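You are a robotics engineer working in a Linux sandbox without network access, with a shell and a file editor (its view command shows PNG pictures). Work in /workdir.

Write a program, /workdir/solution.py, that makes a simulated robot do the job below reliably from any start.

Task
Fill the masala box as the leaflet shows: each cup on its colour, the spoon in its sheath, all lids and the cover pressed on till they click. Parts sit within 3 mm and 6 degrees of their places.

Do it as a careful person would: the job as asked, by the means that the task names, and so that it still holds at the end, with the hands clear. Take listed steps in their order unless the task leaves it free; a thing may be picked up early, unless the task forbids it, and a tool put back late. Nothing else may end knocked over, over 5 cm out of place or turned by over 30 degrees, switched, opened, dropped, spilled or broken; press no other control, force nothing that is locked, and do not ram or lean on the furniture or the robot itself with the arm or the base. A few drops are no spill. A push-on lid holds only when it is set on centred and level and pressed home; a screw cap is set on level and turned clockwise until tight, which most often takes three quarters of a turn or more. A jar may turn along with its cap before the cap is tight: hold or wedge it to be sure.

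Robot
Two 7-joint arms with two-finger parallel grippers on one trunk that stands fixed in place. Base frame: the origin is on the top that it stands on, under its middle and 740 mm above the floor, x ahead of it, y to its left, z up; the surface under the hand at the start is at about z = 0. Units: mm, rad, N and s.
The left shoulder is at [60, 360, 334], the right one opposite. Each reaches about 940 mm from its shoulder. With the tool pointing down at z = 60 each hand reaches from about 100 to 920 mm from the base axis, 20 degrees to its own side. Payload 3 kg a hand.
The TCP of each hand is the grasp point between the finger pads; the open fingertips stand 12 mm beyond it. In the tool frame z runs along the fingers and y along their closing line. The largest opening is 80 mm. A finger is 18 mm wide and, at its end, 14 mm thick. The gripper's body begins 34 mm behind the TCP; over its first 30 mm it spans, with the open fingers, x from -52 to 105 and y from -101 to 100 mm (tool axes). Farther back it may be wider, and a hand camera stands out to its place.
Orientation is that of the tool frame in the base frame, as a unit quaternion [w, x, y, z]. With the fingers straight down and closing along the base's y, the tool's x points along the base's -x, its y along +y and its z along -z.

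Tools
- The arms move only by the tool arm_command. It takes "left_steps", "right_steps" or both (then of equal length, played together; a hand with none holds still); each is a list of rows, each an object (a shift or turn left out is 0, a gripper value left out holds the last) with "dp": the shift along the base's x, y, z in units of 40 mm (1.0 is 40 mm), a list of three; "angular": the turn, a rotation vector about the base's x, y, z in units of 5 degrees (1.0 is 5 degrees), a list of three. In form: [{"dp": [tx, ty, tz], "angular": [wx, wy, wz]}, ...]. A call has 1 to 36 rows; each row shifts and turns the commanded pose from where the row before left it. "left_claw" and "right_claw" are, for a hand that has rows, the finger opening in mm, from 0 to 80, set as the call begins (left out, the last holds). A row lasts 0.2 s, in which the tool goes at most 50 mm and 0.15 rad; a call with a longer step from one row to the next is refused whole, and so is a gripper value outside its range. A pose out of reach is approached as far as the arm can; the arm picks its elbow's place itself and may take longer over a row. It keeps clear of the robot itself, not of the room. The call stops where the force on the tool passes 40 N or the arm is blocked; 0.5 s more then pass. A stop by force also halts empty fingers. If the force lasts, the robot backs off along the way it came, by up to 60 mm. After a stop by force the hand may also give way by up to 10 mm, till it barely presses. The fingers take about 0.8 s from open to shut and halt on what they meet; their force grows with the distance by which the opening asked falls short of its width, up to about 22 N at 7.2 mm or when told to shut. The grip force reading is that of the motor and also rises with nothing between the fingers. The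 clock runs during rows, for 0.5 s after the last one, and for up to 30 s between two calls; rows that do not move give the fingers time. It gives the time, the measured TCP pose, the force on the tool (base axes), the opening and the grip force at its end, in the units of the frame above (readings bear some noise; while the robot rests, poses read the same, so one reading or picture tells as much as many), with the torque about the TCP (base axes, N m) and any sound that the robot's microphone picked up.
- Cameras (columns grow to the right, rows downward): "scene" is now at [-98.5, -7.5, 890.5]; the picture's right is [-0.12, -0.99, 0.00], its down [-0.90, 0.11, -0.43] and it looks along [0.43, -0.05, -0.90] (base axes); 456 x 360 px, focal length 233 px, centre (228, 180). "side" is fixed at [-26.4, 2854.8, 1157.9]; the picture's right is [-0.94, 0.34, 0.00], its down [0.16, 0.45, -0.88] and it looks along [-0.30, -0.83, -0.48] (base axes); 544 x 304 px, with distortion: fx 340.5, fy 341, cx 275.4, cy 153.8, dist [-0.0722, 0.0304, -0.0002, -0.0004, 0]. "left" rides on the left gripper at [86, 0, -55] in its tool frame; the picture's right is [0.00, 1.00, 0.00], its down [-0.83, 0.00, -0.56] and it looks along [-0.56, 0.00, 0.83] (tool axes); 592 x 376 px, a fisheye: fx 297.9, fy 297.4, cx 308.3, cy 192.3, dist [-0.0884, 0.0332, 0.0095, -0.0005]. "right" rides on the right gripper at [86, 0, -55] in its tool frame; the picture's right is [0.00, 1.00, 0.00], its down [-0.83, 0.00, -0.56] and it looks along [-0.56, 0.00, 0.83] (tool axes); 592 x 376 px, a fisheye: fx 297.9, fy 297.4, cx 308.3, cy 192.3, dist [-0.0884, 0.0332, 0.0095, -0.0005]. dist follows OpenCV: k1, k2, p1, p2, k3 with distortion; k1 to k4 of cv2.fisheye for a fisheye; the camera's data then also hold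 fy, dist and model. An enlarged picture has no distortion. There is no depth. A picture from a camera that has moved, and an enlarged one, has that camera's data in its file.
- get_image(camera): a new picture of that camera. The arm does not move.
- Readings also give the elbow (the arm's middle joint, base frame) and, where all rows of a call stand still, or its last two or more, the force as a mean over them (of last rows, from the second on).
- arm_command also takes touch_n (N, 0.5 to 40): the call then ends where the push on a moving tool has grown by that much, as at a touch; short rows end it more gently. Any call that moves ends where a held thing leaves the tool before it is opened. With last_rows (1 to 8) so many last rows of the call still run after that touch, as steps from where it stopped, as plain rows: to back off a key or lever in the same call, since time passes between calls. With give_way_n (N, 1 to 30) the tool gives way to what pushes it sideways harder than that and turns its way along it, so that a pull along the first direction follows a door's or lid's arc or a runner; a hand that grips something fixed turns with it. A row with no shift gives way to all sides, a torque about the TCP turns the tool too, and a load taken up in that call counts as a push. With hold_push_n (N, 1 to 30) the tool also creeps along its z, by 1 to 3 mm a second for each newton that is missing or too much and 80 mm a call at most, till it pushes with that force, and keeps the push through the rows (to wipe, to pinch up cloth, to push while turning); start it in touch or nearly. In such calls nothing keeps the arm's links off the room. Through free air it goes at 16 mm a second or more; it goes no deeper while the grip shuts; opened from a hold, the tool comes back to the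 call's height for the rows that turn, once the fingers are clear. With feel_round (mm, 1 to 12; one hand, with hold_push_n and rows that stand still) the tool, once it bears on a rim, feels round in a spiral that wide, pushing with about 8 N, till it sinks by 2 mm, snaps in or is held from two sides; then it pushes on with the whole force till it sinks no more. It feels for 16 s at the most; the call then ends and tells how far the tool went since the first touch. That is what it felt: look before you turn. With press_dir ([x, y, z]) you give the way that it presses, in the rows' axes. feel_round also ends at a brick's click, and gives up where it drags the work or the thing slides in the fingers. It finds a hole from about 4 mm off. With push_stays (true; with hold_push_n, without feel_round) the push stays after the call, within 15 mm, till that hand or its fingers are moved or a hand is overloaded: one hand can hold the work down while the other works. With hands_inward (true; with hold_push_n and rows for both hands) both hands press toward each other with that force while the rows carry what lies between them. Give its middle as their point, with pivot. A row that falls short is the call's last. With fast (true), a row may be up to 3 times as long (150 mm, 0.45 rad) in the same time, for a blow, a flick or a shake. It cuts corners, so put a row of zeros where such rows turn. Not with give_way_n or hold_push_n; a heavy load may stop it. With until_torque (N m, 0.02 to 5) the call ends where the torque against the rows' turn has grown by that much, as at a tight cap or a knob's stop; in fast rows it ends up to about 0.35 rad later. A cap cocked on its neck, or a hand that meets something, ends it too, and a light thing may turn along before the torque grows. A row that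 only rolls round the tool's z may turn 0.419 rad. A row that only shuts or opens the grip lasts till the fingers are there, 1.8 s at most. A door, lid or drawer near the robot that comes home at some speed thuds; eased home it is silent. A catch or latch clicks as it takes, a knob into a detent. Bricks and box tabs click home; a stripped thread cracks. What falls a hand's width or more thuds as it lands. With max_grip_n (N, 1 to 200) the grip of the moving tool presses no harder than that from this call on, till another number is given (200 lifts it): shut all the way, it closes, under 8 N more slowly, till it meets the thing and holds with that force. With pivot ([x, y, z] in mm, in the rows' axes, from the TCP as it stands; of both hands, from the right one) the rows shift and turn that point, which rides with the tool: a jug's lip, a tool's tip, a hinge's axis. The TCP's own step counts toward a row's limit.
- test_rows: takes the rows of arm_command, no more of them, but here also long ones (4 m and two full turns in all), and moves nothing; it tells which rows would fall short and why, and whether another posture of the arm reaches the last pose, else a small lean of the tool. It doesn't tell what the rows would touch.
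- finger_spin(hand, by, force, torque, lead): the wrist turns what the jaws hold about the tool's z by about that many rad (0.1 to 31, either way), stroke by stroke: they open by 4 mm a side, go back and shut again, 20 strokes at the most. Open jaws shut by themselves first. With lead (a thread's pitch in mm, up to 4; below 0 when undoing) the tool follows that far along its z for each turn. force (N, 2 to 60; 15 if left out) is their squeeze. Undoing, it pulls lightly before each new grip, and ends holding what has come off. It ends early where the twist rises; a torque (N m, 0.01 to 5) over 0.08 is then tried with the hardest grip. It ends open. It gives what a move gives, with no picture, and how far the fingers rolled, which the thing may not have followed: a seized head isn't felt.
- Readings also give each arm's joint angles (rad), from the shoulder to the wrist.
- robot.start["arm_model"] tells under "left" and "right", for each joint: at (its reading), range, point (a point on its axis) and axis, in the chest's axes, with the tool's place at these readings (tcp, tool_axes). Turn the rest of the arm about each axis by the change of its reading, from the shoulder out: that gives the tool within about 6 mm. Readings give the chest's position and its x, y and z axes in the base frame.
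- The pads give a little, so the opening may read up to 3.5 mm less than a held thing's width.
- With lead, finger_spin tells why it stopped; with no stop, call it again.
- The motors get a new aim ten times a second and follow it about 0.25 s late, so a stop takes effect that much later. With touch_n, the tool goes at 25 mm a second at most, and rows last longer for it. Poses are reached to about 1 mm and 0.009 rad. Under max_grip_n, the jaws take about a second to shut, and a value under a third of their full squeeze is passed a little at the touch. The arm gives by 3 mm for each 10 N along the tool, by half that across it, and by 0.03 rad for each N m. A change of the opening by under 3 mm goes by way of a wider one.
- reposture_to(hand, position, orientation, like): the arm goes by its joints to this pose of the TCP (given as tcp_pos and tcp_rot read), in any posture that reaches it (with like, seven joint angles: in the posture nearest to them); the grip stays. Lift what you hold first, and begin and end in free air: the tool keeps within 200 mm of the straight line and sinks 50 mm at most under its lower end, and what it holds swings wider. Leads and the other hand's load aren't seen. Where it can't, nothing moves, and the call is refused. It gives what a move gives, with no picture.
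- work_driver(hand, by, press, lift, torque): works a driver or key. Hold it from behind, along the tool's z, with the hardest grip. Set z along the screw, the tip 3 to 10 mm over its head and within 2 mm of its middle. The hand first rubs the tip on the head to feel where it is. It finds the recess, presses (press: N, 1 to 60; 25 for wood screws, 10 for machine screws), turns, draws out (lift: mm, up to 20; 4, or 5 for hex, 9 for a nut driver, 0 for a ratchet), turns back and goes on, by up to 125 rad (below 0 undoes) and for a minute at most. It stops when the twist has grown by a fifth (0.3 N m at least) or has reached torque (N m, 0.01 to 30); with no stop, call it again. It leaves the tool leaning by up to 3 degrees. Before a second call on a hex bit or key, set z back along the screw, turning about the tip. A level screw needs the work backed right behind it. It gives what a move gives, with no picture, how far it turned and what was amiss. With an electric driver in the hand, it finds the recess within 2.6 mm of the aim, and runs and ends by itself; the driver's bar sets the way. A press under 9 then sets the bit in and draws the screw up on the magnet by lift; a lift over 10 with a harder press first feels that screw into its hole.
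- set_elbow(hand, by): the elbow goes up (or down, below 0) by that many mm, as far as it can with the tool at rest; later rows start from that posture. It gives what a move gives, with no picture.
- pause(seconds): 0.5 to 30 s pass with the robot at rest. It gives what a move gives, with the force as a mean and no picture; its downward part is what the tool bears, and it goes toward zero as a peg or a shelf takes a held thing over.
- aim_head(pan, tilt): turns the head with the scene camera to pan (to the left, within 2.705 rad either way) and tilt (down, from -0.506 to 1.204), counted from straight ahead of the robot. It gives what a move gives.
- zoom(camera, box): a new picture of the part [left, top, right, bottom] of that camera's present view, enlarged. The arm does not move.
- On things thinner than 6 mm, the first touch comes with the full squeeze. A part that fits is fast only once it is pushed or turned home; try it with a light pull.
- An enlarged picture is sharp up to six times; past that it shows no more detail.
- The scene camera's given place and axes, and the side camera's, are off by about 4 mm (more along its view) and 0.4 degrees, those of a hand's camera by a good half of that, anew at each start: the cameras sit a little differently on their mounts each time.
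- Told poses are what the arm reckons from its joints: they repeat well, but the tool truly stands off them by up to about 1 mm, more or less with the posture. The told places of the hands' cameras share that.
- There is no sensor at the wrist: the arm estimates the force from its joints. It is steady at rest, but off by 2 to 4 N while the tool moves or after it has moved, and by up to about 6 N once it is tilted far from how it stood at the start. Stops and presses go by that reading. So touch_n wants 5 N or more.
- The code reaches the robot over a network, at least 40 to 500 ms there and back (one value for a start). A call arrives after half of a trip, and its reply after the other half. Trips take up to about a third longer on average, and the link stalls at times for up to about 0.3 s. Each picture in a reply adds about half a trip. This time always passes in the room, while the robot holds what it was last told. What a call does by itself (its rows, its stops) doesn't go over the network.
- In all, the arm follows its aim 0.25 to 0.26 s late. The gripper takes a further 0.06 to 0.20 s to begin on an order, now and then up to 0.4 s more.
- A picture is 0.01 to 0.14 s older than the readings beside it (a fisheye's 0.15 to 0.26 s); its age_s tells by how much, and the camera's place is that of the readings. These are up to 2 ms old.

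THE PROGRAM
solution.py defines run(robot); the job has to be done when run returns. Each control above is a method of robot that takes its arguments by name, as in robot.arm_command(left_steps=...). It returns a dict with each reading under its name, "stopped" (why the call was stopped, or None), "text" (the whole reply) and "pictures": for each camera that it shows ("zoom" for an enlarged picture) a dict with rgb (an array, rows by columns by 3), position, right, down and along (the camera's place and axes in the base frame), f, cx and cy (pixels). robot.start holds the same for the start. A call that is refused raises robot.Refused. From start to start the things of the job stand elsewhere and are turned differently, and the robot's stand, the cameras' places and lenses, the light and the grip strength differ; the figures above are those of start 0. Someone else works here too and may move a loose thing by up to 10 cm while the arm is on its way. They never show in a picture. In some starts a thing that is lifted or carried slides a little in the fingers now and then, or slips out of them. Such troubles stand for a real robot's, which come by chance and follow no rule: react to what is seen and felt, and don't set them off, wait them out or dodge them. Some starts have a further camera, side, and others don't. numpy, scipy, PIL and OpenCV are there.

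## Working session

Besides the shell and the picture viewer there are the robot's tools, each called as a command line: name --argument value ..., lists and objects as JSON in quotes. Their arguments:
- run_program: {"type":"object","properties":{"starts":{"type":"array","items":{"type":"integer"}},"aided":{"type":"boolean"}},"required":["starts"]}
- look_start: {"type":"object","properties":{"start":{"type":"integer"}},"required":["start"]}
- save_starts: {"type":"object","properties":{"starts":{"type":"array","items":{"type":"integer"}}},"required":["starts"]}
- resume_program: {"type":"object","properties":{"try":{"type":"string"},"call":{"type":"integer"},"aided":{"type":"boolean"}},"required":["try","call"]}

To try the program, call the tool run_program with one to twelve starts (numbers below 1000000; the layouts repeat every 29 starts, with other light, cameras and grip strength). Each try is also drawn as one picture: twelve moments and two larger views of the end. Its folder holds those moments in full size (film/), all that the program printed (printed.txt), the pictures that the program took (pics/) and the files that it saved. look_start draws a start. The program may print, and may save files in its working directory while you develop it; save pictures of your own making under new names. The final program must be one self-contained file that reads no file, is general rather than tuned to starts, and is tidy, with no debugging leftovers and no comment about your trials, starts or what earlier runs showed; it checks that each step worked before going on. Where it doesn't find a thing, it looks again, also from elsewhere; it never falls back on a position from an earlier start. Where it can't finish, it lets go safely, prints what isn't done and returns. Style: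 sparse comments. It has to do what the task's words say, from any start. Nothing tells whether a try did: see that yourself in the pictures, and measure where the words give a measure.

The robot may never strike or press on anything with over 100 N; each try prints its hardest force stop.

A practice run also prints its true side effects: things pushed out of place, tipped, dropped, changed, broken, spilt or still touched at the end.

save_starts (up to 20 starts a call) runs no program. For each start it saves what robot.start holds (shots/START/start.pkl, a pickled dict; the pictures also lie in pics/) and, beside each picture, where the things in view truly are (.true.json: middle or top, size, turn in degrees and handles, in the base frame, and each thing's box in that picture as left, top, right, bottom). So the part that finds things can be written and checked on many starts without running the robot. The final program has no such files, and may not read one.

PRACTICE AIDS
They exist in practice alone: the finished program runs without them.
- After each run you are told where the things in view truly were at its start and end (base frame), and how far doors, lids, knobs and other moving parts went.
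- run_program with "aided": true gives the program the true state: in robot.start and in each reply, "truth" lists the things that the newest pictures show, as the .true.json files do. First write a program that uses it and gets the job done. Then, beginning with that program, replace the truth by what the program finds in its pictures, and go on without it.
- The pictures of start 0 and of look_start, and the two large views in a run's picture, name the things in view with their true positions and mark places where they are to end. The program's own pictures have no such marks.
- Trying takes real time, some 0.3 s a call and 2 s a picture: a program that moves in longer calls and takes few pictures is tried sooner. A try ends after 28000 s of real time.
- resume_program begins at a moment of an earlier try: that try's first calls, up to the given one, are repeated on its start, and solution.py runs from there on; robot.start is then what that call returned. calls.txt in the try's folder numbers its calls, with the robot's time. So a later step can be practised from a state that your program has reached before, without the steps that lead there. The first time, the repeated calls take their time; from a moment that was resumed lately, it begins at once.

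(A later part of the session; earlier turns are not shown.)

```bash
cd /workdir; cat dev/src/00_head* dev/src/10_view* dev/src/20_world* dev/src/22_fit*
```

```text
"""Fills the masala box: spoon into its sheath, each cup capped and set on its colour, cover on.

Units are mm, rad and N, in the robot's base frame.
"""
from copy import copy
from dataclasses import dataclass, field, replace
from functools import partial
from itertools import islice

import cv2
import numpy as np
from scipy.optimize import linear_sum_assignment
from scipy.sparse.csgraph import dijkstra
from scipy.spatial.transform import Rotation

UP = np.array([0.0, 0.0, 1.0])
DOWN = np.diag([-1.0, 1.0, -1.0])
YAWS = np.radians(np.arange(-180, 180, 20))
RANDOM = np.random.default_rng(0)


class Trouble(Exception):
    """A step did not work; it may be tried again after a new look."""


class NoWay(Trouble):
    """An arm cannot get to where it is wanted."""


class Lost(Trouble):
    """It is not known where a thing is."""


class Missing(Lost):
    """A look over the whole table did not show a thing."""


# ---------------------------------------------------------------- geometry

def unit(v):
    return v / np.linalg.norm(v, axis=-1, keepdims=True)


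def wrap(angle):
    return (angle + np.pi) % (2 * np.pi) - np.pi


def turn(vector):
    return Rotation.from_rotvec(vector).as_matrix()


def rot(axis, angle):
    """Rotation(s) about the x (0), y (1) or z (2) axis."""
    angle = np.asarray(angle, float)
    m = np.zeros(angle.shape + (3, 3))
    i, j = (axis + 1) % 3, (axis + 2) % 3
    m[..., axis, axis] = 1
    m[..., i, i] = m[..., j, j] = np.cos(angle)
    m[..., j, i] = np.sin(angle)
    m[..., i, j] = -np.sin(angle)
    return m


def between(a, b):
    return np.arccos(np.clip(np.sum(unit(a) * unit(b), -1), -1, 1))


def swing(a, b):
    """The smallest rotation that takes one direction to another."""
    about = np.cross(a, b)
    return turn(about / (np.linalg.norm(about) + 1e-12) * between(a, b))


def tool_down(yaw, pitch=0.0):
    """Fingers down; a pitch above 0 raises the camera and turns its view downward."""
    return rot(2, yaw) @ rot(1, pitch) @ DOWN


def apart(a, b):
    return np.linalg.norm((np.asarray(a) - b)[..., :2], axis=-1)


def place(points, origin, axes):
    """Points of a body (k, 3) at one or many poses."""
    return origin[..., None, :] + points @ np.swapaxes(axes, -1, -2)


def ring(radius, height, count):
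    a = np.arange(count) * 2 * np.pi / count
    return np.stack([radius * np.cos(a), radius * np.sin(a), np.full(count, float(height))], -1)


# ---------------------------------------------------------------- pictures

class Lens:
    """A camera at one place."""

    def __init__(self, picture, origin, axes):
        self.origin, self.axes = origin, axes
        self.size = np.array(picture["rgb"].shape[1::-1])
        self.focal = np.array([picture["f"], picture.get("fy", picture["f"])])
        self.centre = np.array([picture["cx"], picture["cy"]]) - 0.5
        self.fisheye = picture["dist"] if picture.get("model") == "fisheye" else None

    def project(self, points):
        local = (points - self.origin) @ self.axes
        across, depth = local[..., :2], local[..., 2:]
        if self.fisheye is None:
            return self.centre + self.focal * across / np.maximum(depth, 1)
        radius = np.linalg.norm(across, axis=-1, keepdims=True) + 1e-9
        angle = np.arctan2(radius, depth)
        return self.centre + self.focal * across / radius * angle * np.polyval([*self.fisheye[::-1], 1], angle ** 2)

    def pixel(self, point):
        """The size of a pixel at this point."""
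        return np.linalg.norm(point - self.origin) / self.focal[0]


class View(Lens):
    """A picture, its edges, and the part of it that is clear of the hand."""

    def __init__(self, picture, origin, axes):
        super().__init__(picture, origin, axes)
        self.rgb = picture["rgb"].astype(np.float32)
        self.clear = np.zeros(self.rgb.shape[:2], np.float32)
        self.clear[3:-3, 3:-3] = 1
        if self.fisheye is not None:
            rows, columns = np.indices(self.clear.shape)
            self.clear[np.hypot(columns - self.centre[0], rows - self.centre[1]) > 0.93 * self.focal[0]] = 0
        self.fields = {}

    def without(self, bodies):
        """The same view, less what these convex bodies hide."""
        view = copy(self)
        view.clear = self.clear.copy()
        for points in bodies:
            ahead = points[between(points - self.origin, self.axes[:, 2]) < 1.3]
            if len(ahead) > 2:
                cv2.fillConvexPoly(view.clear, cv2.convexHull(self.project(ahead).round().astype(np.int32)), 0)
        return view

    @staticmethod
    def sample(image, uv):
        if not uv.size:
            return np.zeros(uv.shape[:-1] + image.shape[2:], np.float32)
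        flat = uv.reshape(-1, 2).astype(np.float32)
        grid = np.pad(flat, ((0, -len(flat) % 256), (0, 0))).reshape(-1, 256, 2)
        values = cv2.remap(image, grid, None, cv2.INTER_LINEAR).reshape(-1, *image.shape[2:])
        return values[:len(flat)].reshape(uv.shape[:-1] + image.shape[2:])

    def colour(self, points):
        return self.sample(self.rgb, self.project(points))

    def shows(self, points):
        return self.sample(self.clear, self.project(points)) > 0.99

    def field(self, blur):
        if blur not in self.fields:
            if 0 not in self.fields:
                self.fields[0] = edge_field(self.rgb)
            self.fields[blur] = widened(self.fields[0], blur)
        return self.fields[blur]


def edge_field(rgb):
    """Thin edges, each as its doubled direction; all that are plain to see count alike."""
    smooth = cv2.GaussianBlur(rgb, None, 0.8)
    gx, gy = (cv2.Sobel(smooth, cv2.CV_32F, *order) / 8 for order in ((1, 0), (0, 1)))
    doubled = np.sum((gx + 1j * gy) ** 2, -1)
    strength = np.abs(doubled)
    normal = np.exp(0.5j * np.angle(doubled))
    rows, columns = np.indices(strength.shape)
    weight = strength / (strength + (0.025 * (smooth.mean(-1) + 40)) ** 2)
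    for side in (1, -1):
        beside = np.dstack([columns + side * normal.real, rows + side * normal.imag]).astype(np.float32)
        weight[strength < cv2.remap(strength, beside, None, cv2.INTER_LINEAR)] = 0
    return np.dstack([weight * (normal ** 2).real, weight * (normal ** 2).imag]).astype(np.float32)


def widened(edges, blur):
    return cv2.GaussianBlur(edges, None, blur) * np.float32(2.5 * blur)


# ---------------------------------------------------------------- the things

# Radius and height of the cylinder round each kind of thing.
SIZE = {"cup": (26.5, 37), "lid": (29.5, 24), "capped": (29.5, 54), "box": (100.5, 66),
        "cover": (105, 36), "spoon": (9, 58), "holder": (9, 20), "spot": (0, 0)}
WORK_AREA = ((40, 800), (-940, 620))
FLOOR_STEP = 5.0
BOARD_TOP = 12.0
LID_ON_CUP = 30.0
COVER_ON_BOX = 57.0
# The leaflet's order and seats, in the box's axes: x points at the sheath.
SEATS = {spice: rot(2, np.radians(angle)) @ [radius, 0, 4] for spice, radius, angle in (
    ("salt", 0, 0), ("chilli", 64, 30), ("pepper", 64, -30), ("cardamom", 64, 90), ("turmeric", 64, -90),
    ("fenugreek", 64, -150), ("coriander", 64, 150))}
SHEATH = np.array([85.8, 0.0, 4.0])
# Colours as log(red / green), log(green / blue), log(brightness).
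SPICE_TINTS = {"salt": (0.03, 0.03, 5.3), "chilli": (1.12, 0.28, 4.9), "pepper": (0.1, 0.05, 3.6),
               "cardamom": (-0.18, 0.68, 4.75), "turmeric": (0.31, 1.75, 5.2), "fenugreek": (0.5, 0.96, 4.9),
               "coriander": (0.31, 0.48, 4.8)}
LEAFLET_HEIGHT = 265.0
LEAFLET_NORMAL = unit(np.array([-265.0, 0.0, 193.0]))


@dataclass(eq=False)
class Thing:
    """A round thing, told by the middle of its foot and its axes."""
    kind: str
    pos: np.ndarray
    axes: np.ndarray = field(default_factory=lambda: np.eye(3))
    spice: str = None
    score: float = 0.0
    tint: np.ndarray = None

    @property
    def axis(self):
        return self.axes[:, 2]

    def at(self, height):
        return self.pos + height * self.axis

    @property
    def tilt(self):
        return between(self.axis, UP)

    def carried(self, origin, axes):
        """A thing given in these axes, as the base sees it."""
        return replace(self, pos=origin + axes @ self.pos, axes=axes @ self.axes)

    def seen_from(self, origin, axes):
        return replace(self, pos=(self.pos - origin) @ axes, axes=axes.T @ self.axes)

    def hull(self):
        radius, height = SIZE[self.kind]
        shoulder = height - {"lid": 14, "capped": 14, "cover": 24}.get(self.kind, 0)
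        foot = 4.5 if self.kind == "spoon" else radius + 0.5
        return place(np.vstack([ring(foot, 0, 16), ring(radius + 0.5, shoulder, 16), ring(8, height, 8)]), self.pos, self.axes)

    def gap(self, points, slim=False):
        """The distance to the thing; what is slim may reach into the box."""
        radius, height = SIZE[self.kind]
        d = points - self.pos
        h = d @ self.axis
        side = np.sqrt(np.maximum(np.sum(d * d, -1) - h * h, 0)) - radius
        if self.kind == "box" and slim:
            side = np.abs(side + 1) - 1
        gap = np.hypot(np.maximum(side, 0), np.maximum(h - height, 0))
        return gap + np.minimum(np.maximum(side, h - height), 0)


@dataclass
class Room:
    """What the arms have to keep clear of."""
    things: list = field(default_factory=list)
    back_wall: float = 670.0
    right_wall: float = -670.0
    leaflet: tuple = (480.0, -500.0, 250.0)
    floor: np.ndarray = None

    def gap(self, points, skip=(), slim=False):
        x, y, z = np.moveaxis(points, -1, 0)
        front, right, left = self.leaflet
        leaflet = np.max([(points - [front, 0, 0]) @ LEAFLET_NORMAL, right - y, y - left, z - LEAFLET_HEIGHT], 0)
        gap = np.min([leaflet, self.back_wall - x, y - self.right_wall], 0)
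        low = z < 200
        for thing in self.things:
            if thing not in skip:
                gap[low] = np.minimum(gap[low], thing.gap(points[low], slim))
        return gap

    def above_floor(self, points):
        """The height over the table where no board is near, else over a board."""
        if self.floor is None:
            return points[..., 2] - BOARD_TOP
        cell = np.clip(((points[..., :2] - self.floor[0, 0, :2]) / FLOOR_STEP).astype(int), 0, np.array(self.floor.shape[:2]) - 1)
        return points[..., 2] - np.minimum(3 * self.floor[cell[..., 0], cell[..., 1], 2], BOARD_TOP)

    def all(self, kind):
        return [t for t in self.things if t.kind == kind]


# ---------------------------------------------------------------- fitting shapes to pictures

# A shape has rows of point, tangent, the normals of two faces that meet there (none: always seen), and girth.
TOP, OUT, UNDER, IN = np.radians([90, 0, -90, 180])


def circle(radius, height, count, *faces):
    out = ring(1, 0, count)
    normals = [np.cos(face) * out + np.sin(face) * UP for face in (2 * faces)[:2]] or [0 * out] * 2
    return np.hstack([ring(radius, height, count), np.cross(UP, out), *normals, np.zeros((count, 1))])


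def flanks(radius, low, high, count):
    """The two sides of a cylinder, wherever the camera sees them."""
    return np.array([np.r_[height * UP, UP, np.zeros(6), side * radius]
                     for side in (1, -1) for height in np.linspace(low, high, count)])


def bowl_rim(count=32):
    """The upright oval of the spoon's bowl, which is open toward -x."""
    c, s, _ = ring(1, 0, count).T
    return np.stack([0 * c - 2, 8.3 * c, 47 + 11.2 * s, 0 * c, -8.3 * s, 11.2 * c] + [0 * c] * 7, 1)


def raised(shape, offset):
    return shape + np.r_[offset, np.zeros(10)]


LID_TOP = np.vstack([circle(24.65, 10, 40, TOP), circle(28.67, 10, 24, TOP), circle(29.67, 8.6, 32, TOP, OUT),
                     circle(6.7, 23, 20, TOP, OUT)])
SHAPES = {
    "cup": np.vstack([circle(24.55, 37, 40), circle(26.42, 35.8, 40), circle(26.5, 26.4, 24, OUT),
                      circle(26.6, 11.5, 24, OUT), circle(24.6, 30, 20, IN)]),
    "lid": np.vstack([LID_TOP, circle(29.67, 0, 12, OUT), circle(26.9, 1.3, 8, IN)]),
    "capped": np.vstack([raised(LID_TOP, UP * LID_ON_CUP), circle(29.67, LID_ON_CUP, 12, OUT),
                         circle(26.6, 11.5, 24, OUT), circle(26.3, 0.7, 24, OUT, UNDER),
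                         circle(26.6, 26.4, 24, -0.7), flanks(26.6, 2, 18, 5), flanks(6.6, 44, 51, 3)]),
    "cover": np.vstack([circle(93.7, 12, 72), circle(102.3, 12, 36), circle(104.5, 9.3, 60), circle(13, 33, 16)]),
    "rim": np.vstack([circle(98.5, 66, 48), circle(100, 66, 60)]),
    "disc": circle(25.2, 0, 24),
    "sheath": np.vstack([circle(5, 23, 12), circle(8.7, 23, 12)]),
    "holder": np.vstack([circle(9, 20, 32), circle(6.1, 20, 16), circle(9, 0, 12, OUT)]),
    "bowl": bowl_rim(),
    "spoon": np.vstack([bowl_rim(), flanks(4, 1, 25, 13), circle(3.9, 0.3, 48, OUT)]),
}


def outline(view, shape, pos, axes):
    """A shape's points, their normals across the line of sight, and how well each faces the camera."""
    points, along, *faces = (shape[:, k:k + 3] @ np.swapaxes(axes, -1, -2) for k in (0, 3, 6, 9))
    points, girth = points + pos[..., None, :], shape[:, 12]
    sight = unit(view.origin - points)
    across = np.cross(along, sight)
    facing = np.where(shape[:, 6:12].any(1), 6 * np.max(np.sum(sight * faces, -1), 0) - 0.6,
                      np.where(girth, 3 * np.linalg.norm(across, axis=-1) - 1, 1))
    return points + girth[:, None] * unit(across), unit(across), np.clip(facing, 0, 1)


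def pull(view, points, across, blur):
    """For each point: how well it lies on an edge, how far off that edge is, and whether it is in view."""
    uv = view.project(points)
    step = view.project(points + across) - uv
    scale = np.linalg.norm(step, axis=-1)
    normal = step / scale[..., None]
    x, y = normal[..., 0], normal[..., 1]
    edge = view.sample(view.field(blur), uv + np.multiply.outer([-0.7 * blur, 0, 0.7 * blur], normal))
    behind, here, ahead = np.maximum(edge[..., 0] * (x * x - y * y) + edge[..., 1] * 2 * x * y, 0)
    offset = 2.4 * blur * (ahead - behind) / (behind + here + ahead + 0.05) / scale
    return np.minimum(here, 1), offset, view.sample(view.clear, uv)


def agreement(view, shape, thing, blur=1.0):
    """The share of a shape that lies on edges; it counts less when most of it is out of view."""
    points, across, seen = outline(view, shape, thing.pos, thing.axes)
    match, _, clear = pull(view, points, across, blur)
    return np.sum(seen * clear * match, -1) / np.maximum(np.sum(seen * clear, -1), 0.4 * seen.sum(-1) + 1)


def fit(view, thing, leeway, shape=None, basis=np.eye(3), starts=40):
    """The best pose near a thing's. The leeway is three shifts and three turns along the basis."""
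    shape = SHAPES[thing.kind] if shape is None else shape
    leeway, pixel = np.asarray(leeway, float), view.pixel(thing.pos)
    pivot = np.median(shape[:, 2])
    change = RANDOM.uniform(-0.8, 0.8, (starts, 6))
    change[::3, 3:5] = change[0] = 0
    coarse = int(np.clip(np.round(np.log2(leeway[:2].max() / pixel / 4)), 1, 4))
    for blur in 2.0 ** np.r_[coarse:0:-1, 1, 0]:
        for last in (False, False, False, True):
            axes = turn(change[:, 3:] * leeway[3:] @ basis.T) @ thing.axes
            middle = thing.at(pivot) + change[:, :3] * leeway[:3] @ basis.T
            points, across, seen = outline(view, shape, middle - pivot * axes[..., 2], axes)
            match, offset, clear = pull(view, points, across, blur)
            shown = seen * clear
            if last:
                break
            slope = np.concatenate([across @ basis, np.cross(points - middle[:, None], across) @ basis], -1) * leeway
            weighted = np.swapaxes(slope * (shown * match)[..., None], 1, 2) / (blur * pixel) ** 2
            firmness = weighted @ slope + np.eye(6)
            change += np.linalg.solve(firmness, weighted @ offset[..., None] - change[..., None])[..., 0]
            change = np.clip(change, -1.2, 1.2)
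        best = np.argsort(-np.sum(shown * (match - 0.3), 1))[:starts // 4]
        # Rims have several edges side by side: jolt the good poses by about that spacing.
        jolt = np.linalg.solve(np.swapaxes(np.linalg.cholesky(firmness[best]), 1, 2), RANDOM.normal(size=(len(best), 6, 3)))
        jolt *= 0.9 * np.sqrt(np.sum(shown * match, 1))[best, None, None] / (blur * pixel) / 2
        change = np.vstack([change[best], *(change[best] + np.moveaxis(np.clip(jolt, -0.7, 0.7), 2, 0))])
    found = replace(thing, pos=middle[best[0]] - pivot * axes[best[0], :, 2], axes=axes[best[0]])
    return replace(found, score=agreement(view, shape, found))
```

```bash
cd /workdir; cat dev/src/24_find* dev/src/26_mount* dev/src/30_arm*
```

```text
# ---------------------------------------------------------------- finding things

def tint(rgb):
    red, green, blue = np.moveaxis(np.log(rgb + 8), -1, 0)
    return np.stack([red - green, green - blue, np.log(rgb.max(-1) + 8)], -1)


def floor_kinds(rgb):
    """Where the table and where a board shows."""
    warm, yellow, bright = np.moveaxis(tint(rgb), -1, 0)
    return ((warm < -0.07) & (warm > -0.3) & (yellow > 0.02) & (yellow < 0.26),
            (warm > 0.1) & (warm < 0.38) & (yellow > -0.02) & (yellow < 0.2) & (bright > 3.5) & (bright < 4.85))


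def from_above(view, height, step, slant=0.95):
    """A level grid of points under the camera, their colours, and which of them are seen."""
    reach = (view.origin[2] - height) * np.tan(slant)
    x, y = (np.arange(max(low, middle - reach), min(high, middle + reach), step)
            for middle, (low, high) in zip(view.origin, WORK_AREA))
    points = np.stack(np.broadcast_arrays(x[:, None], y, height), -1)
    uv = view.project(points)
    return points, view.sample(view.rgb, uv), (view.sample(view.clear, uv) > 0.99) & (apart(points, view.origin) < reach)


def peaks(score, least, spacing, most):
    top = (score >= cv2.dilate(score, np.ones((spacing, spacing)))) & (score > least)
    return np.argwhere(top)[np.argsort(-score[top])[:most]]


def ring_places(view, radius, height, least, most):
    """Where a level or tilted ring of this radius may lie."""
    step = 1.5 if radius < 50 else 2.5
    points, rgb, seen = from_above(view, height, step)
    edges = widened(edge_field(rgb) * seen[..., None], 2.0)
    edges /= np.maximum(np.linalg.norm(edges, axis=-1, keepdims=True), 1)
    half, round_, best = int(radius / step) + 3, ring(1, 0, 360)[:, :2], 0
    for squash, angle in [(1, 0)] + [(0.8, a) for a in np.radians([0, 45, 90, 135]) if radius < 50]:
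        axes = rot(2, angle)[:2, :2]
        cells = np.round(round_ * [squash, 1] @ axes.T * radius / step).astype(int) + half
        x, y = unit(round_ / [squash, 1] @ axes.T).T
        kernel = np.zeros((2 * half + 1, 2 * half + 1, 2), np.float32)
        np.add.at(kernel, (cells[:, 1], cells[:, 0]), np.stack([x * x - y * y, 2 * x * y], 1) / 360)
        best = np.maximum(best, sum(cv2.filter2D(edges[..., k], -1, kernel[..., k], borderType=cv2.BORDER_CONSTANT)
                                    for k in (0, 1)))
    return [points[i, j] for i, j in peaks(best * seen, least, 2 * half - 5, most)]


def on_floor(view, point, radius):
    around = point * [1, 1, 0] + ring(radius, 6, 36)
    return np.sum(np.any(floor_kinds(view.colour(around)), 0) & view.shows(around)) > 8


def tint_gap(seen, spice):
    return np.linalg.norm((seen - SPICE_TINTS[spice]) * [1, 0.7, 0.3], axis=-1)


def filling(view, cup):
    """The colour of what is in a cup."""
    return tint(np.median(view.colour(place(np.vstack([ring(r, 31, 24) for r in (9, 13, 16)]), cup.pos, cup.axes)), 0))


def settle(view, thing, leeway, starts=40):
    """Fits a thing that stands on the table, on a board, or tilted on a board's edge."""
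    top = np.median(SHAPES[thing.kind][:, 2])
    sight = view.origin - thing.at(top)

    def standing(height):
        return replace(thing, axes=np.eye(3), pos=thing.at(top) + sight * (height + top - thing.at(top)[2]) / sight[2] - top * UP)

    lean = 0.15 if thing.kind == "cover" else 0.5
    loose = [fit(view, guess, [leeway, leeway, rise, lean, lean, 0], starts=starts)
             for guess, rise in ((standing(7.5), 2.5), (thing, 5))]
    fits = [fit(view, standing(height), [leeway, leeway, 0.4, 0, 0, 0], starts=16) for height in (0, BOARD_TOP)]
    if thing.kind == "cover":
        return max(fits + loose, key=lambda t: t.score)
    return max(fits + [t for t in loose if t.tilt > 0.06 or t.pos[2] > 20], key=lambda t: t.score - 0.02 * (t.tilt > 0))


def as_kind(kind, point, eye):
    """A thing of this kind near the table, its top on the line of sight through a point."""
    top = np.median(SHAPES[kind][:, 2])
    return Thing(kind, point + (eye - point) * (top + 6 - point[2]) / (eye - point)[2] - top * UP)


def small_things(view, kinds):
    """What may be cups, lids or capped cups."""
    for spot in ring_places(view, 26, 25, 0.3, 16):
        if between(view.origin - spot, UP) < 0.8 and on_floor(view, spot, 40):
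            best = max((fit(view, as_kind(kind, spot, view.origin), [12, 12, 8, 0.5, 0.5, 0], starts=20) for kind in kinds),
                       key=lambda t: t.score)
            if best.score > 0.55 and view.shows(best.at(20) + ring(28, 0, 20)).mean() > 0.7:
                yield best


def identify(view, thing, kinds):
    """Which of the kinds a small thing is, from an enlarged picture."""
    top = thing.at(np.median(SHAPES[thing.kind][:, 2]))
    guesses = [thing if kind == thing.kind else as_kind(kind, top, view.origin) for kind in kinds]
    return max((settle(view, guess, 6, 24) for guess in guesses), key=lambda t: t.score)


def hidden_in_box(points, eye, seated):
    """Which points are hidden by the wall or by seated cups; all in the box's axes."""
    def lifted(height):
        return points + (eye - points) * (np.maximum(height - points[..., 2:], 0) / (eye[2] - points[..., 2:]))

    hidden = apart(lifted(66), np.zeros(3)) > 98
    for spice in seated:
        for height in (15, 30, 43):
            hidden |= (points[..., 2] < 30) & (apart(lifted(height), SEATS[spice]) < 29.5)
    return hidden


def box_inside(view, box, seated):
    """The edges in the box that can be seen: free seats and the lids of seated cups."""
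    shape = np.vstack([raised(LID_TOP[::2], seat + UP * LID_ON_CUP) if spice in seated
                       else raised(SHAPES["disc"], seat) for spice, seat in SEATS.items()])
    return shape[~hidden_in_box(shape[:, :3], (view.origin - box.pos) @ box.axes, seated)]


def fit_box(view, box, seated, leeway):
    inside = box_inside(view, box, seated)
    box = fit(view, box, leeway, np.vstack([SHAPES["rim"], inside]), starts=16)
    return replace(box, score=min(box.score, agreement(view, inside, box)))


def measure_box(view, box, seated, offset):
    """The box, placed best at the seat or sheath that has this offset."""
    box = fit_box(view, replace(box, pos=box.pos * [1, 1, 0]), seated, [8, 8, 1, 0, 0, 0.1])
    if box.score < 0.45:
        return None
    detail = (raised(SHAPES["sheath"], SHEATH * [1, 1, 0]) if np.allclose(offset, SHEATH) else
              raised(SHAPES["disc"], offset) if offset[2] < 10 else SHAPES["rim"])
    detail = detail[~hidden_in_box(detail[:, :3], (view.origin - box.pos) @ box.axes, seated)]
    near = fit(view, box, [1.5, 1.5, 0, 0, 0, 0], detail, starts=8) if len(detail) > 10 else box
    return near if near.score > 0.6 else box


def seat_tints(view, box, seated):
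    """The colour at each seat that can be seen."""
    eye, tints = (view.origin - box.pos) @ box.axes, {}
    for spice, seat in SEATS.items():
        spots = seat + ring(18, 30 * (spice in seated), 20)
        points = place(spots, box.pos, box.axes)
        seen = view.shows(points) & ~hidden_in_box(spots, eye, seated)
        if seen.sum() > 8:
            tints[spice] = tint(np.median(view.colour(points[seen]), 0))
    return tints


def boxes(view, seated):
    for spot in ring_places(view, 99, 66, 0.3, 2):
        rim = fit(view, Thing("box", spot * [1, 1, 0]), [12, 12, 3, 0, 0, 0], SHAPES["rim"], starts=8)
        options = []
        for yaw in np.radians(np.arange(0, 360, 6)):
            box = replace(rim, axes=rot(2, yaw))
            gaps = [min(tint_gap(seen, spice), 0.7) for spice, seen in seat_tints(view, box, seated).items()]
            if len(gaps) > 3:
                options.append((np.mean(gaps) - 0.2 * agreement(view, box_inside(view, box, seated), box, 4.0), yaw))
        if options and rim.score > 0.4:
            box = fit_box(view, replace(rim, axes=rot(2, min(options)[1])), seated, [6, 6, 3, 0, 0, 0.15])
            if box.score > 0.45:
                yield box


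def covers(view):
    for spot in ring_places(view, 99, 20, 0.3, 2):
        cover = fit(view, Thing("cover", spot - 12 * UP), [14, 14, 8, 0.15, 0.15, 0], starts=20)
        if cover.score > 0.55 and on_floor(view, spot, 60):
            yield cover


def holders(view):
    points, rgb, seen = from_above(view, BOARD_TOP + 20, 1.5, 0.7)
    warm, yellow, bright = np.moveaxis(tint(rgb), -1, 0)
    wood = seen & (warm > 0.08) & (warm < 0.32) & (yellow > 0.22) & (yellow < 0.6) & (bright > 4.5)
    share = [cv2.blur(wood.astype(np.float32), (size, size)) for size in (13, 31)]
    for i, j in peaks(share[0] - 2 * share[1], 0.12, 21, 5):
        holder = fit(view, Thing("holder", points[i, j] - 20 * UP), [7, 7, 0, 0, 0, 0], starts=12)
        if holder.score > 0.5 and on_floor(view, holder.pos, 20):
            yield holder


def measure_holder(view, thing):
    """The spoon's holder, or the spoon that stands in it."""
    holder = fit(view, replace(thing, kind="holder"), [8, 8, 1, 0, 0, 0], starts=20)
    if holder.score < 0.4:
        return None
    if thing.kind == "holder":
        return holder
    yaws = rot(2, np.radians(np.arange(0, 360, 3)))
    scores = agreement(view, SHAPES["bowl"], replace(holder, axes=yaws), 2.0)
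    spoon = replace(holder, kind="spoon", axes=yaws[np.argmax(scores)])
    spoon = fit(view, spoon, [0.7, 0.7, 0.5, 0.03, 0.03, 0.1], SHAPES["bowl"], starts=12)
    return spoon if spoon.score > 0.3 else None


def best_of(sightings, spacing):
    """One thing for each place, from (camera's place, thing) pairs: the clearest sighting of the likeliest kind."""
    def worth(pair):
        return pair[1].score - 0.3 * between(pair[0] - pair[1].pos, UP) ** 2

    things, rest = [], sorted(sightings, key=worth, reverse=True)
    while rest:
        middle = rest[0][1].at(20)
        same = [pair for pair in rest if apart(pair[1].at(20), middle) < spacing]
        rest = [pair for pair in rest if apart(pair[1].at(20), middle) >= spacing]
        things.append(max(same, key=lambda pair: sum((worth(p) - 0.4) ** 2 for p in same if p[1].kind == pair[1].kind))[1])
    return things


def name_cups(cups, spices):
    """Gives each spice the cup of its colour."""
    if not cups or not spices:
        return []
    cost = np.array([[tint_gap(cup.tint, spice) - 0.3 * cup.score for spice in spices] for cup in cups])
    return [replace(cups[i], spice=spices[j]) for i, j in zip(*linear_sum_assignment(np.minimum(cost, 0.3)))
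            if cost[i, j] < 0.3]


def floor_grid():
    x, y = (np.arange(low, high, FLOOR_STEP) for low, high in WORK_AREA)
    return np.stack(np.broadcast_arrays(x[:, None], y, 4.0), -1)


def floor_seen(view):
    return np.array(floor_kinds(view.colour(floor_grid()))) & view.shows(floor_grid())


def map_room(floor, room):
    """Finds the boards, the walls and the leaflet from where table and boards were seen."""
    points = floor_grid()
    x, y = points[:, 0, 0], points[0, :, 1]
    table, board = (cv2.morphologyEx(m.astype(np.uint8), cv2.MORPH_OPEN, np.ones((3, 3))) for m in floor)
    soft = [cv2.GaussianBlur(m.astype(np.float32), None, 20 / FLOOR_STEP) for m in (table & ~board, board & ~table)]
    room.floor = np.dstack([points[..., :2], BOARD_TOP * (soft[1] + 1e-3) / (soft[0] + soft[1] + 2e-3)])
    free = (table | board) > 0
    room.right_wall = y[np.argmax(free[(x > 150) & (x < 600)].mean(0) > 0.4)]
    room.back_wall = x[np.nonzero(free.sum(1) > 100 / FLOOR_STEP)[0].max(initial=len(x) // 2)]
    for thing in room.things:
        free |= apart(points, thing.pos) < SIZE[thing.kind][0] + 8
    taken = ~free & (x[:, None] > 400) & (x[:, None] < room.back_wall - 60) & (y > room.right_wall + 20) & (y < 480)
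    taken = cv2.morphologyEx(taken.astype(np.uint8), cv2.MORPH_OPEN, np.ones((11, 41)))
    count, labels, stats, _ = cv2.connectedComponentsWithStats(taken)
    if count > 1:
        rows, columns = np.nonzero(labels == 1 + np.argmax(stats[1:, cv2.CC_STAT_AREA]))
        room.leaflet = (x[rows.min()] - 5, y[columns.min()] - 10, y[columns.max()] + 10)


def mount_error(shots, box):
    """How a hand camera is shifted and turned on its mount (tool axes), from (view, tool axes) of the empty box."""
    leeway = np.r_[3, 3, 3, 0.006, 0.006, 0.006, 20, 20, 0.1]
    change, views = np.zeros(9), [copy(view) for view, _ in shots]
    for blur in np.repeat([8.0, 4.0, 2.0, 1.0], 5):
        firmness, force = np.diag(leeway ** -2.0), -change / leeway ** 2
        moved = replace(box, pos=box.pos * [1, 1, 0] + [*change[6:8], 0], axes=rot(2, change[8]) @ box.axes)
        for view, (told, tool) in zip(views, shots):
            view.origin, view.axes = told.origin + tool @ change[:3], turn(tool @ change[3:6]) @ told.axes
            shape = np.vstack([SHAPES["rim"], box_inside(view, moved, ())])
            points, across, seen = outline(view, shape, moved.pos, moved.axes)
            match, offset, clear = pull(view, points, across, blur)
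            slope = np.hstack([-across @ tool, -np.cross(points - view.origin, across) @ tool,
                               across[:, :2], np.cross(points - moved.pos, across)[:, 2:]])
            weighted = slope.T * seen * clear * match / (blur * view.pixel(moved.pos)) ** 2
            firmness, force = firmness + weighted @ slope, force + weighted @ offset
        change += np.linalg.solve(firmness, force)
    return change[:6], replace(moved, score=min(agreement(view, SHAPES["rim"], moved) for view in views))
# ---------------------------------------------------------------- the arms

UPPER_ARM = np.array([82.5, 0.0, 316.0])
FOREARM = np.array([-82.5, 0.0, 384.0])
WRIST_TO_TCP = np.array([-88.0, 0.0, 207.0])
# Balls (x, y, z, radius) round the links: shoulder, upper arm, elbow, forearm, wrist.
LINK_BALLS = [np.array(b, float) for b in (
    [(0, 60, 0, 62), (0, -60, 0, 62)],
    [(0, 0, 100, 62), (0, 0, 200, 62)],
    [(0, 55, 0, 60), (0, -55, 0, 60), (-82, 0, 110, 60)],
    [(0, 0, -200, 58), (0, 60, -120, 50), (0, 75, -50, 50), (0, 70, 0, 55)],
    [(0, 0, 0, 52), (-88, 0, 0, 50), (-88, 0, 60, 47)])]
LINK_RADII = np.concatenate(LINK_BALLS)[:, 3]
WRIST_BALLS = 6
HAND_BODY = np.array(
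    [(x, y, z) for x in (-22, 22) for y in np.linspace(-101, 101, 9) for z in (-34, -50, -67, -83, -100)]
    + [(x, y, z) for x, z in ((-37, -40), (-52, -45), (-52, -64), (-52, -83), (94, -48), (107, -67), (70, -65))
       for y in (-18, 0, 18)], float)


def finger_points(opening):
    half = opening / 2
    return np.array([(s * x, t * (half + y), z) for s in (-1, 0, 1) for t in (-1, 1)
                     for x, y, z in ((9, 0, 12), (9, 14, 12), (10, 14, -3), (11, 22, -12), (13, 31, -22))])


def hand_bodies(opening):
    """Convex bodies round the fingers and the palm."""
    fingers = finger_points(opening)
    fingers = np.vstack([fingers, fingers * [1, 1, 0] - 34 * UP]) * [1.15, 1, 1]
    palm = np.array([(x, y, z) for x in (25, -25) for y in np.linspace(-105, 105, 15) for z in (-30, -60)], float)
    return [palm] + [np.vstack([fingers[s * fingers[:, 1] > 0] + [0, s * y, 1] for y in (-0.5, 2)]) for s in (1, -1)]


class Arm:
    """Kinematics of one arm, with what is known of its hand."""

    def __init__(self, name, model, chest):
        self.name = name
        self.shoulder = np.add(chest, model["point"][0])
        self.low, self.high = np.array(model["range"]).T
        self.sign = np.ones(7)
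        self.sign[::2] = np.sign(model["axis"][0][2])
        self.mount = None
        self.load = None
        self.opening = 80.0
        self.rest = None
        self.refused = []

    def forward(self, q):
        """TCP, tool axes and the middles of the link balls for rows of joint angles."""
        q = np.atleast_2d(q) * self.sign
        r1 = rot(2, q[:, 0])
        r3 = r1 @ rot(1, q[:, 1]) @ rot(2, q[:, 2])
        r4 = r3 @ rot(1, q[:, 3])
        r5 = r4 @ rot(2, q[:, 4])
        r6 = r5 @ rot(1, q[:, 5])
        shoulder = np.tile(self.shoulder, (len(q), 1))
        elbow = shoulder + r3 @ UPPER_ARM
        wrist = elbow + r4 @ FOREARM
        frames = zip(LINK_BALLS, (shoulder, shoulder, elbow, wrist, wrist), (r1, r3, r4, r5, r6))
        balls = np.concatenate([place(b[:, :3], origin, axes) for b, origin, axes in frames], 1)
        return wrist + r6 @ WRIST_TO_TCP, r6 @ rot(2, q[:, 6]), balls

    def inverse(self, tcp, axes, roll):
        """Joint angles (4 branches, n, 7) for n poses, each with its last joint given; NaN if none."""
        r6 = axes @ rot(2, -roll)
        reach = tcp - self.shoulder - r6 @ WRIST_TO_TCP
        a, b = np.linalg.norm(UPPER_ARM), np.linalg.norm(FOREARM)
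        v6 = np.einsum("nij,ni->nj", r6, reach)
        found = []
        with np.errstate(invalid="ignore"):
            q4 = (np.arccos((np.sum(reach ** 2, -1) - a * a - b * b) / (2 * a * b))
                  + between(UPPER_ARM, UP) + between(FOREARM, UP))
            v4 = rot(1, -q4) @ UPPER_ARM + FOREARM
            for s in (1, -1):
                q6 = s * np.arccos(v4[:, 2] / np.hypot(v6[:, 0], v6[:, 2])) - np.arctan2(v6[:, 0], v6[:, 2])
                v5 = np.einsum("nij,nj->ni", rot(1, q6), v6)
                q5 = np.arctan2(0, v4[:, 0]) - np.arctan2(v5[:, 1], v5[:, 0])
                r3 = r6 @ rot(1, -q6) @ rot(2, -q5) @ rot(1, -q4)
                for t in (1, -1):
                    found.append(np.stack([
                        np.arctan2(t * r3[:, 1, 2], t * r3[:, 0, 2]), t * np.arccos(r3[:, 2, 2]),
                        np.arctan2(t * r3[:, 2, 1], -t * r3[:, 2, 0]), q4, q5, q6, roll], -1))
        middle = (self.low + self.high) / 2
        return wrap(np.array(found) * self.sign - middle) + middle

    def plain_roll(self, tcp, axes):
        """The last joint's angle that puts the wrist between the shoulder and the tool."""
        outward = np.einsum("nij,ni->nj", axes, (tcp - self.shoulder) * [1, 1, 0])
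        return -np.arctan2(-outward[:, 1], -outward[:, 0])

    def slack(self, q):
        return np.nan_to_num(np.minimum(q - self.low, self.high - q).min(-1), nan=-1.0)
```

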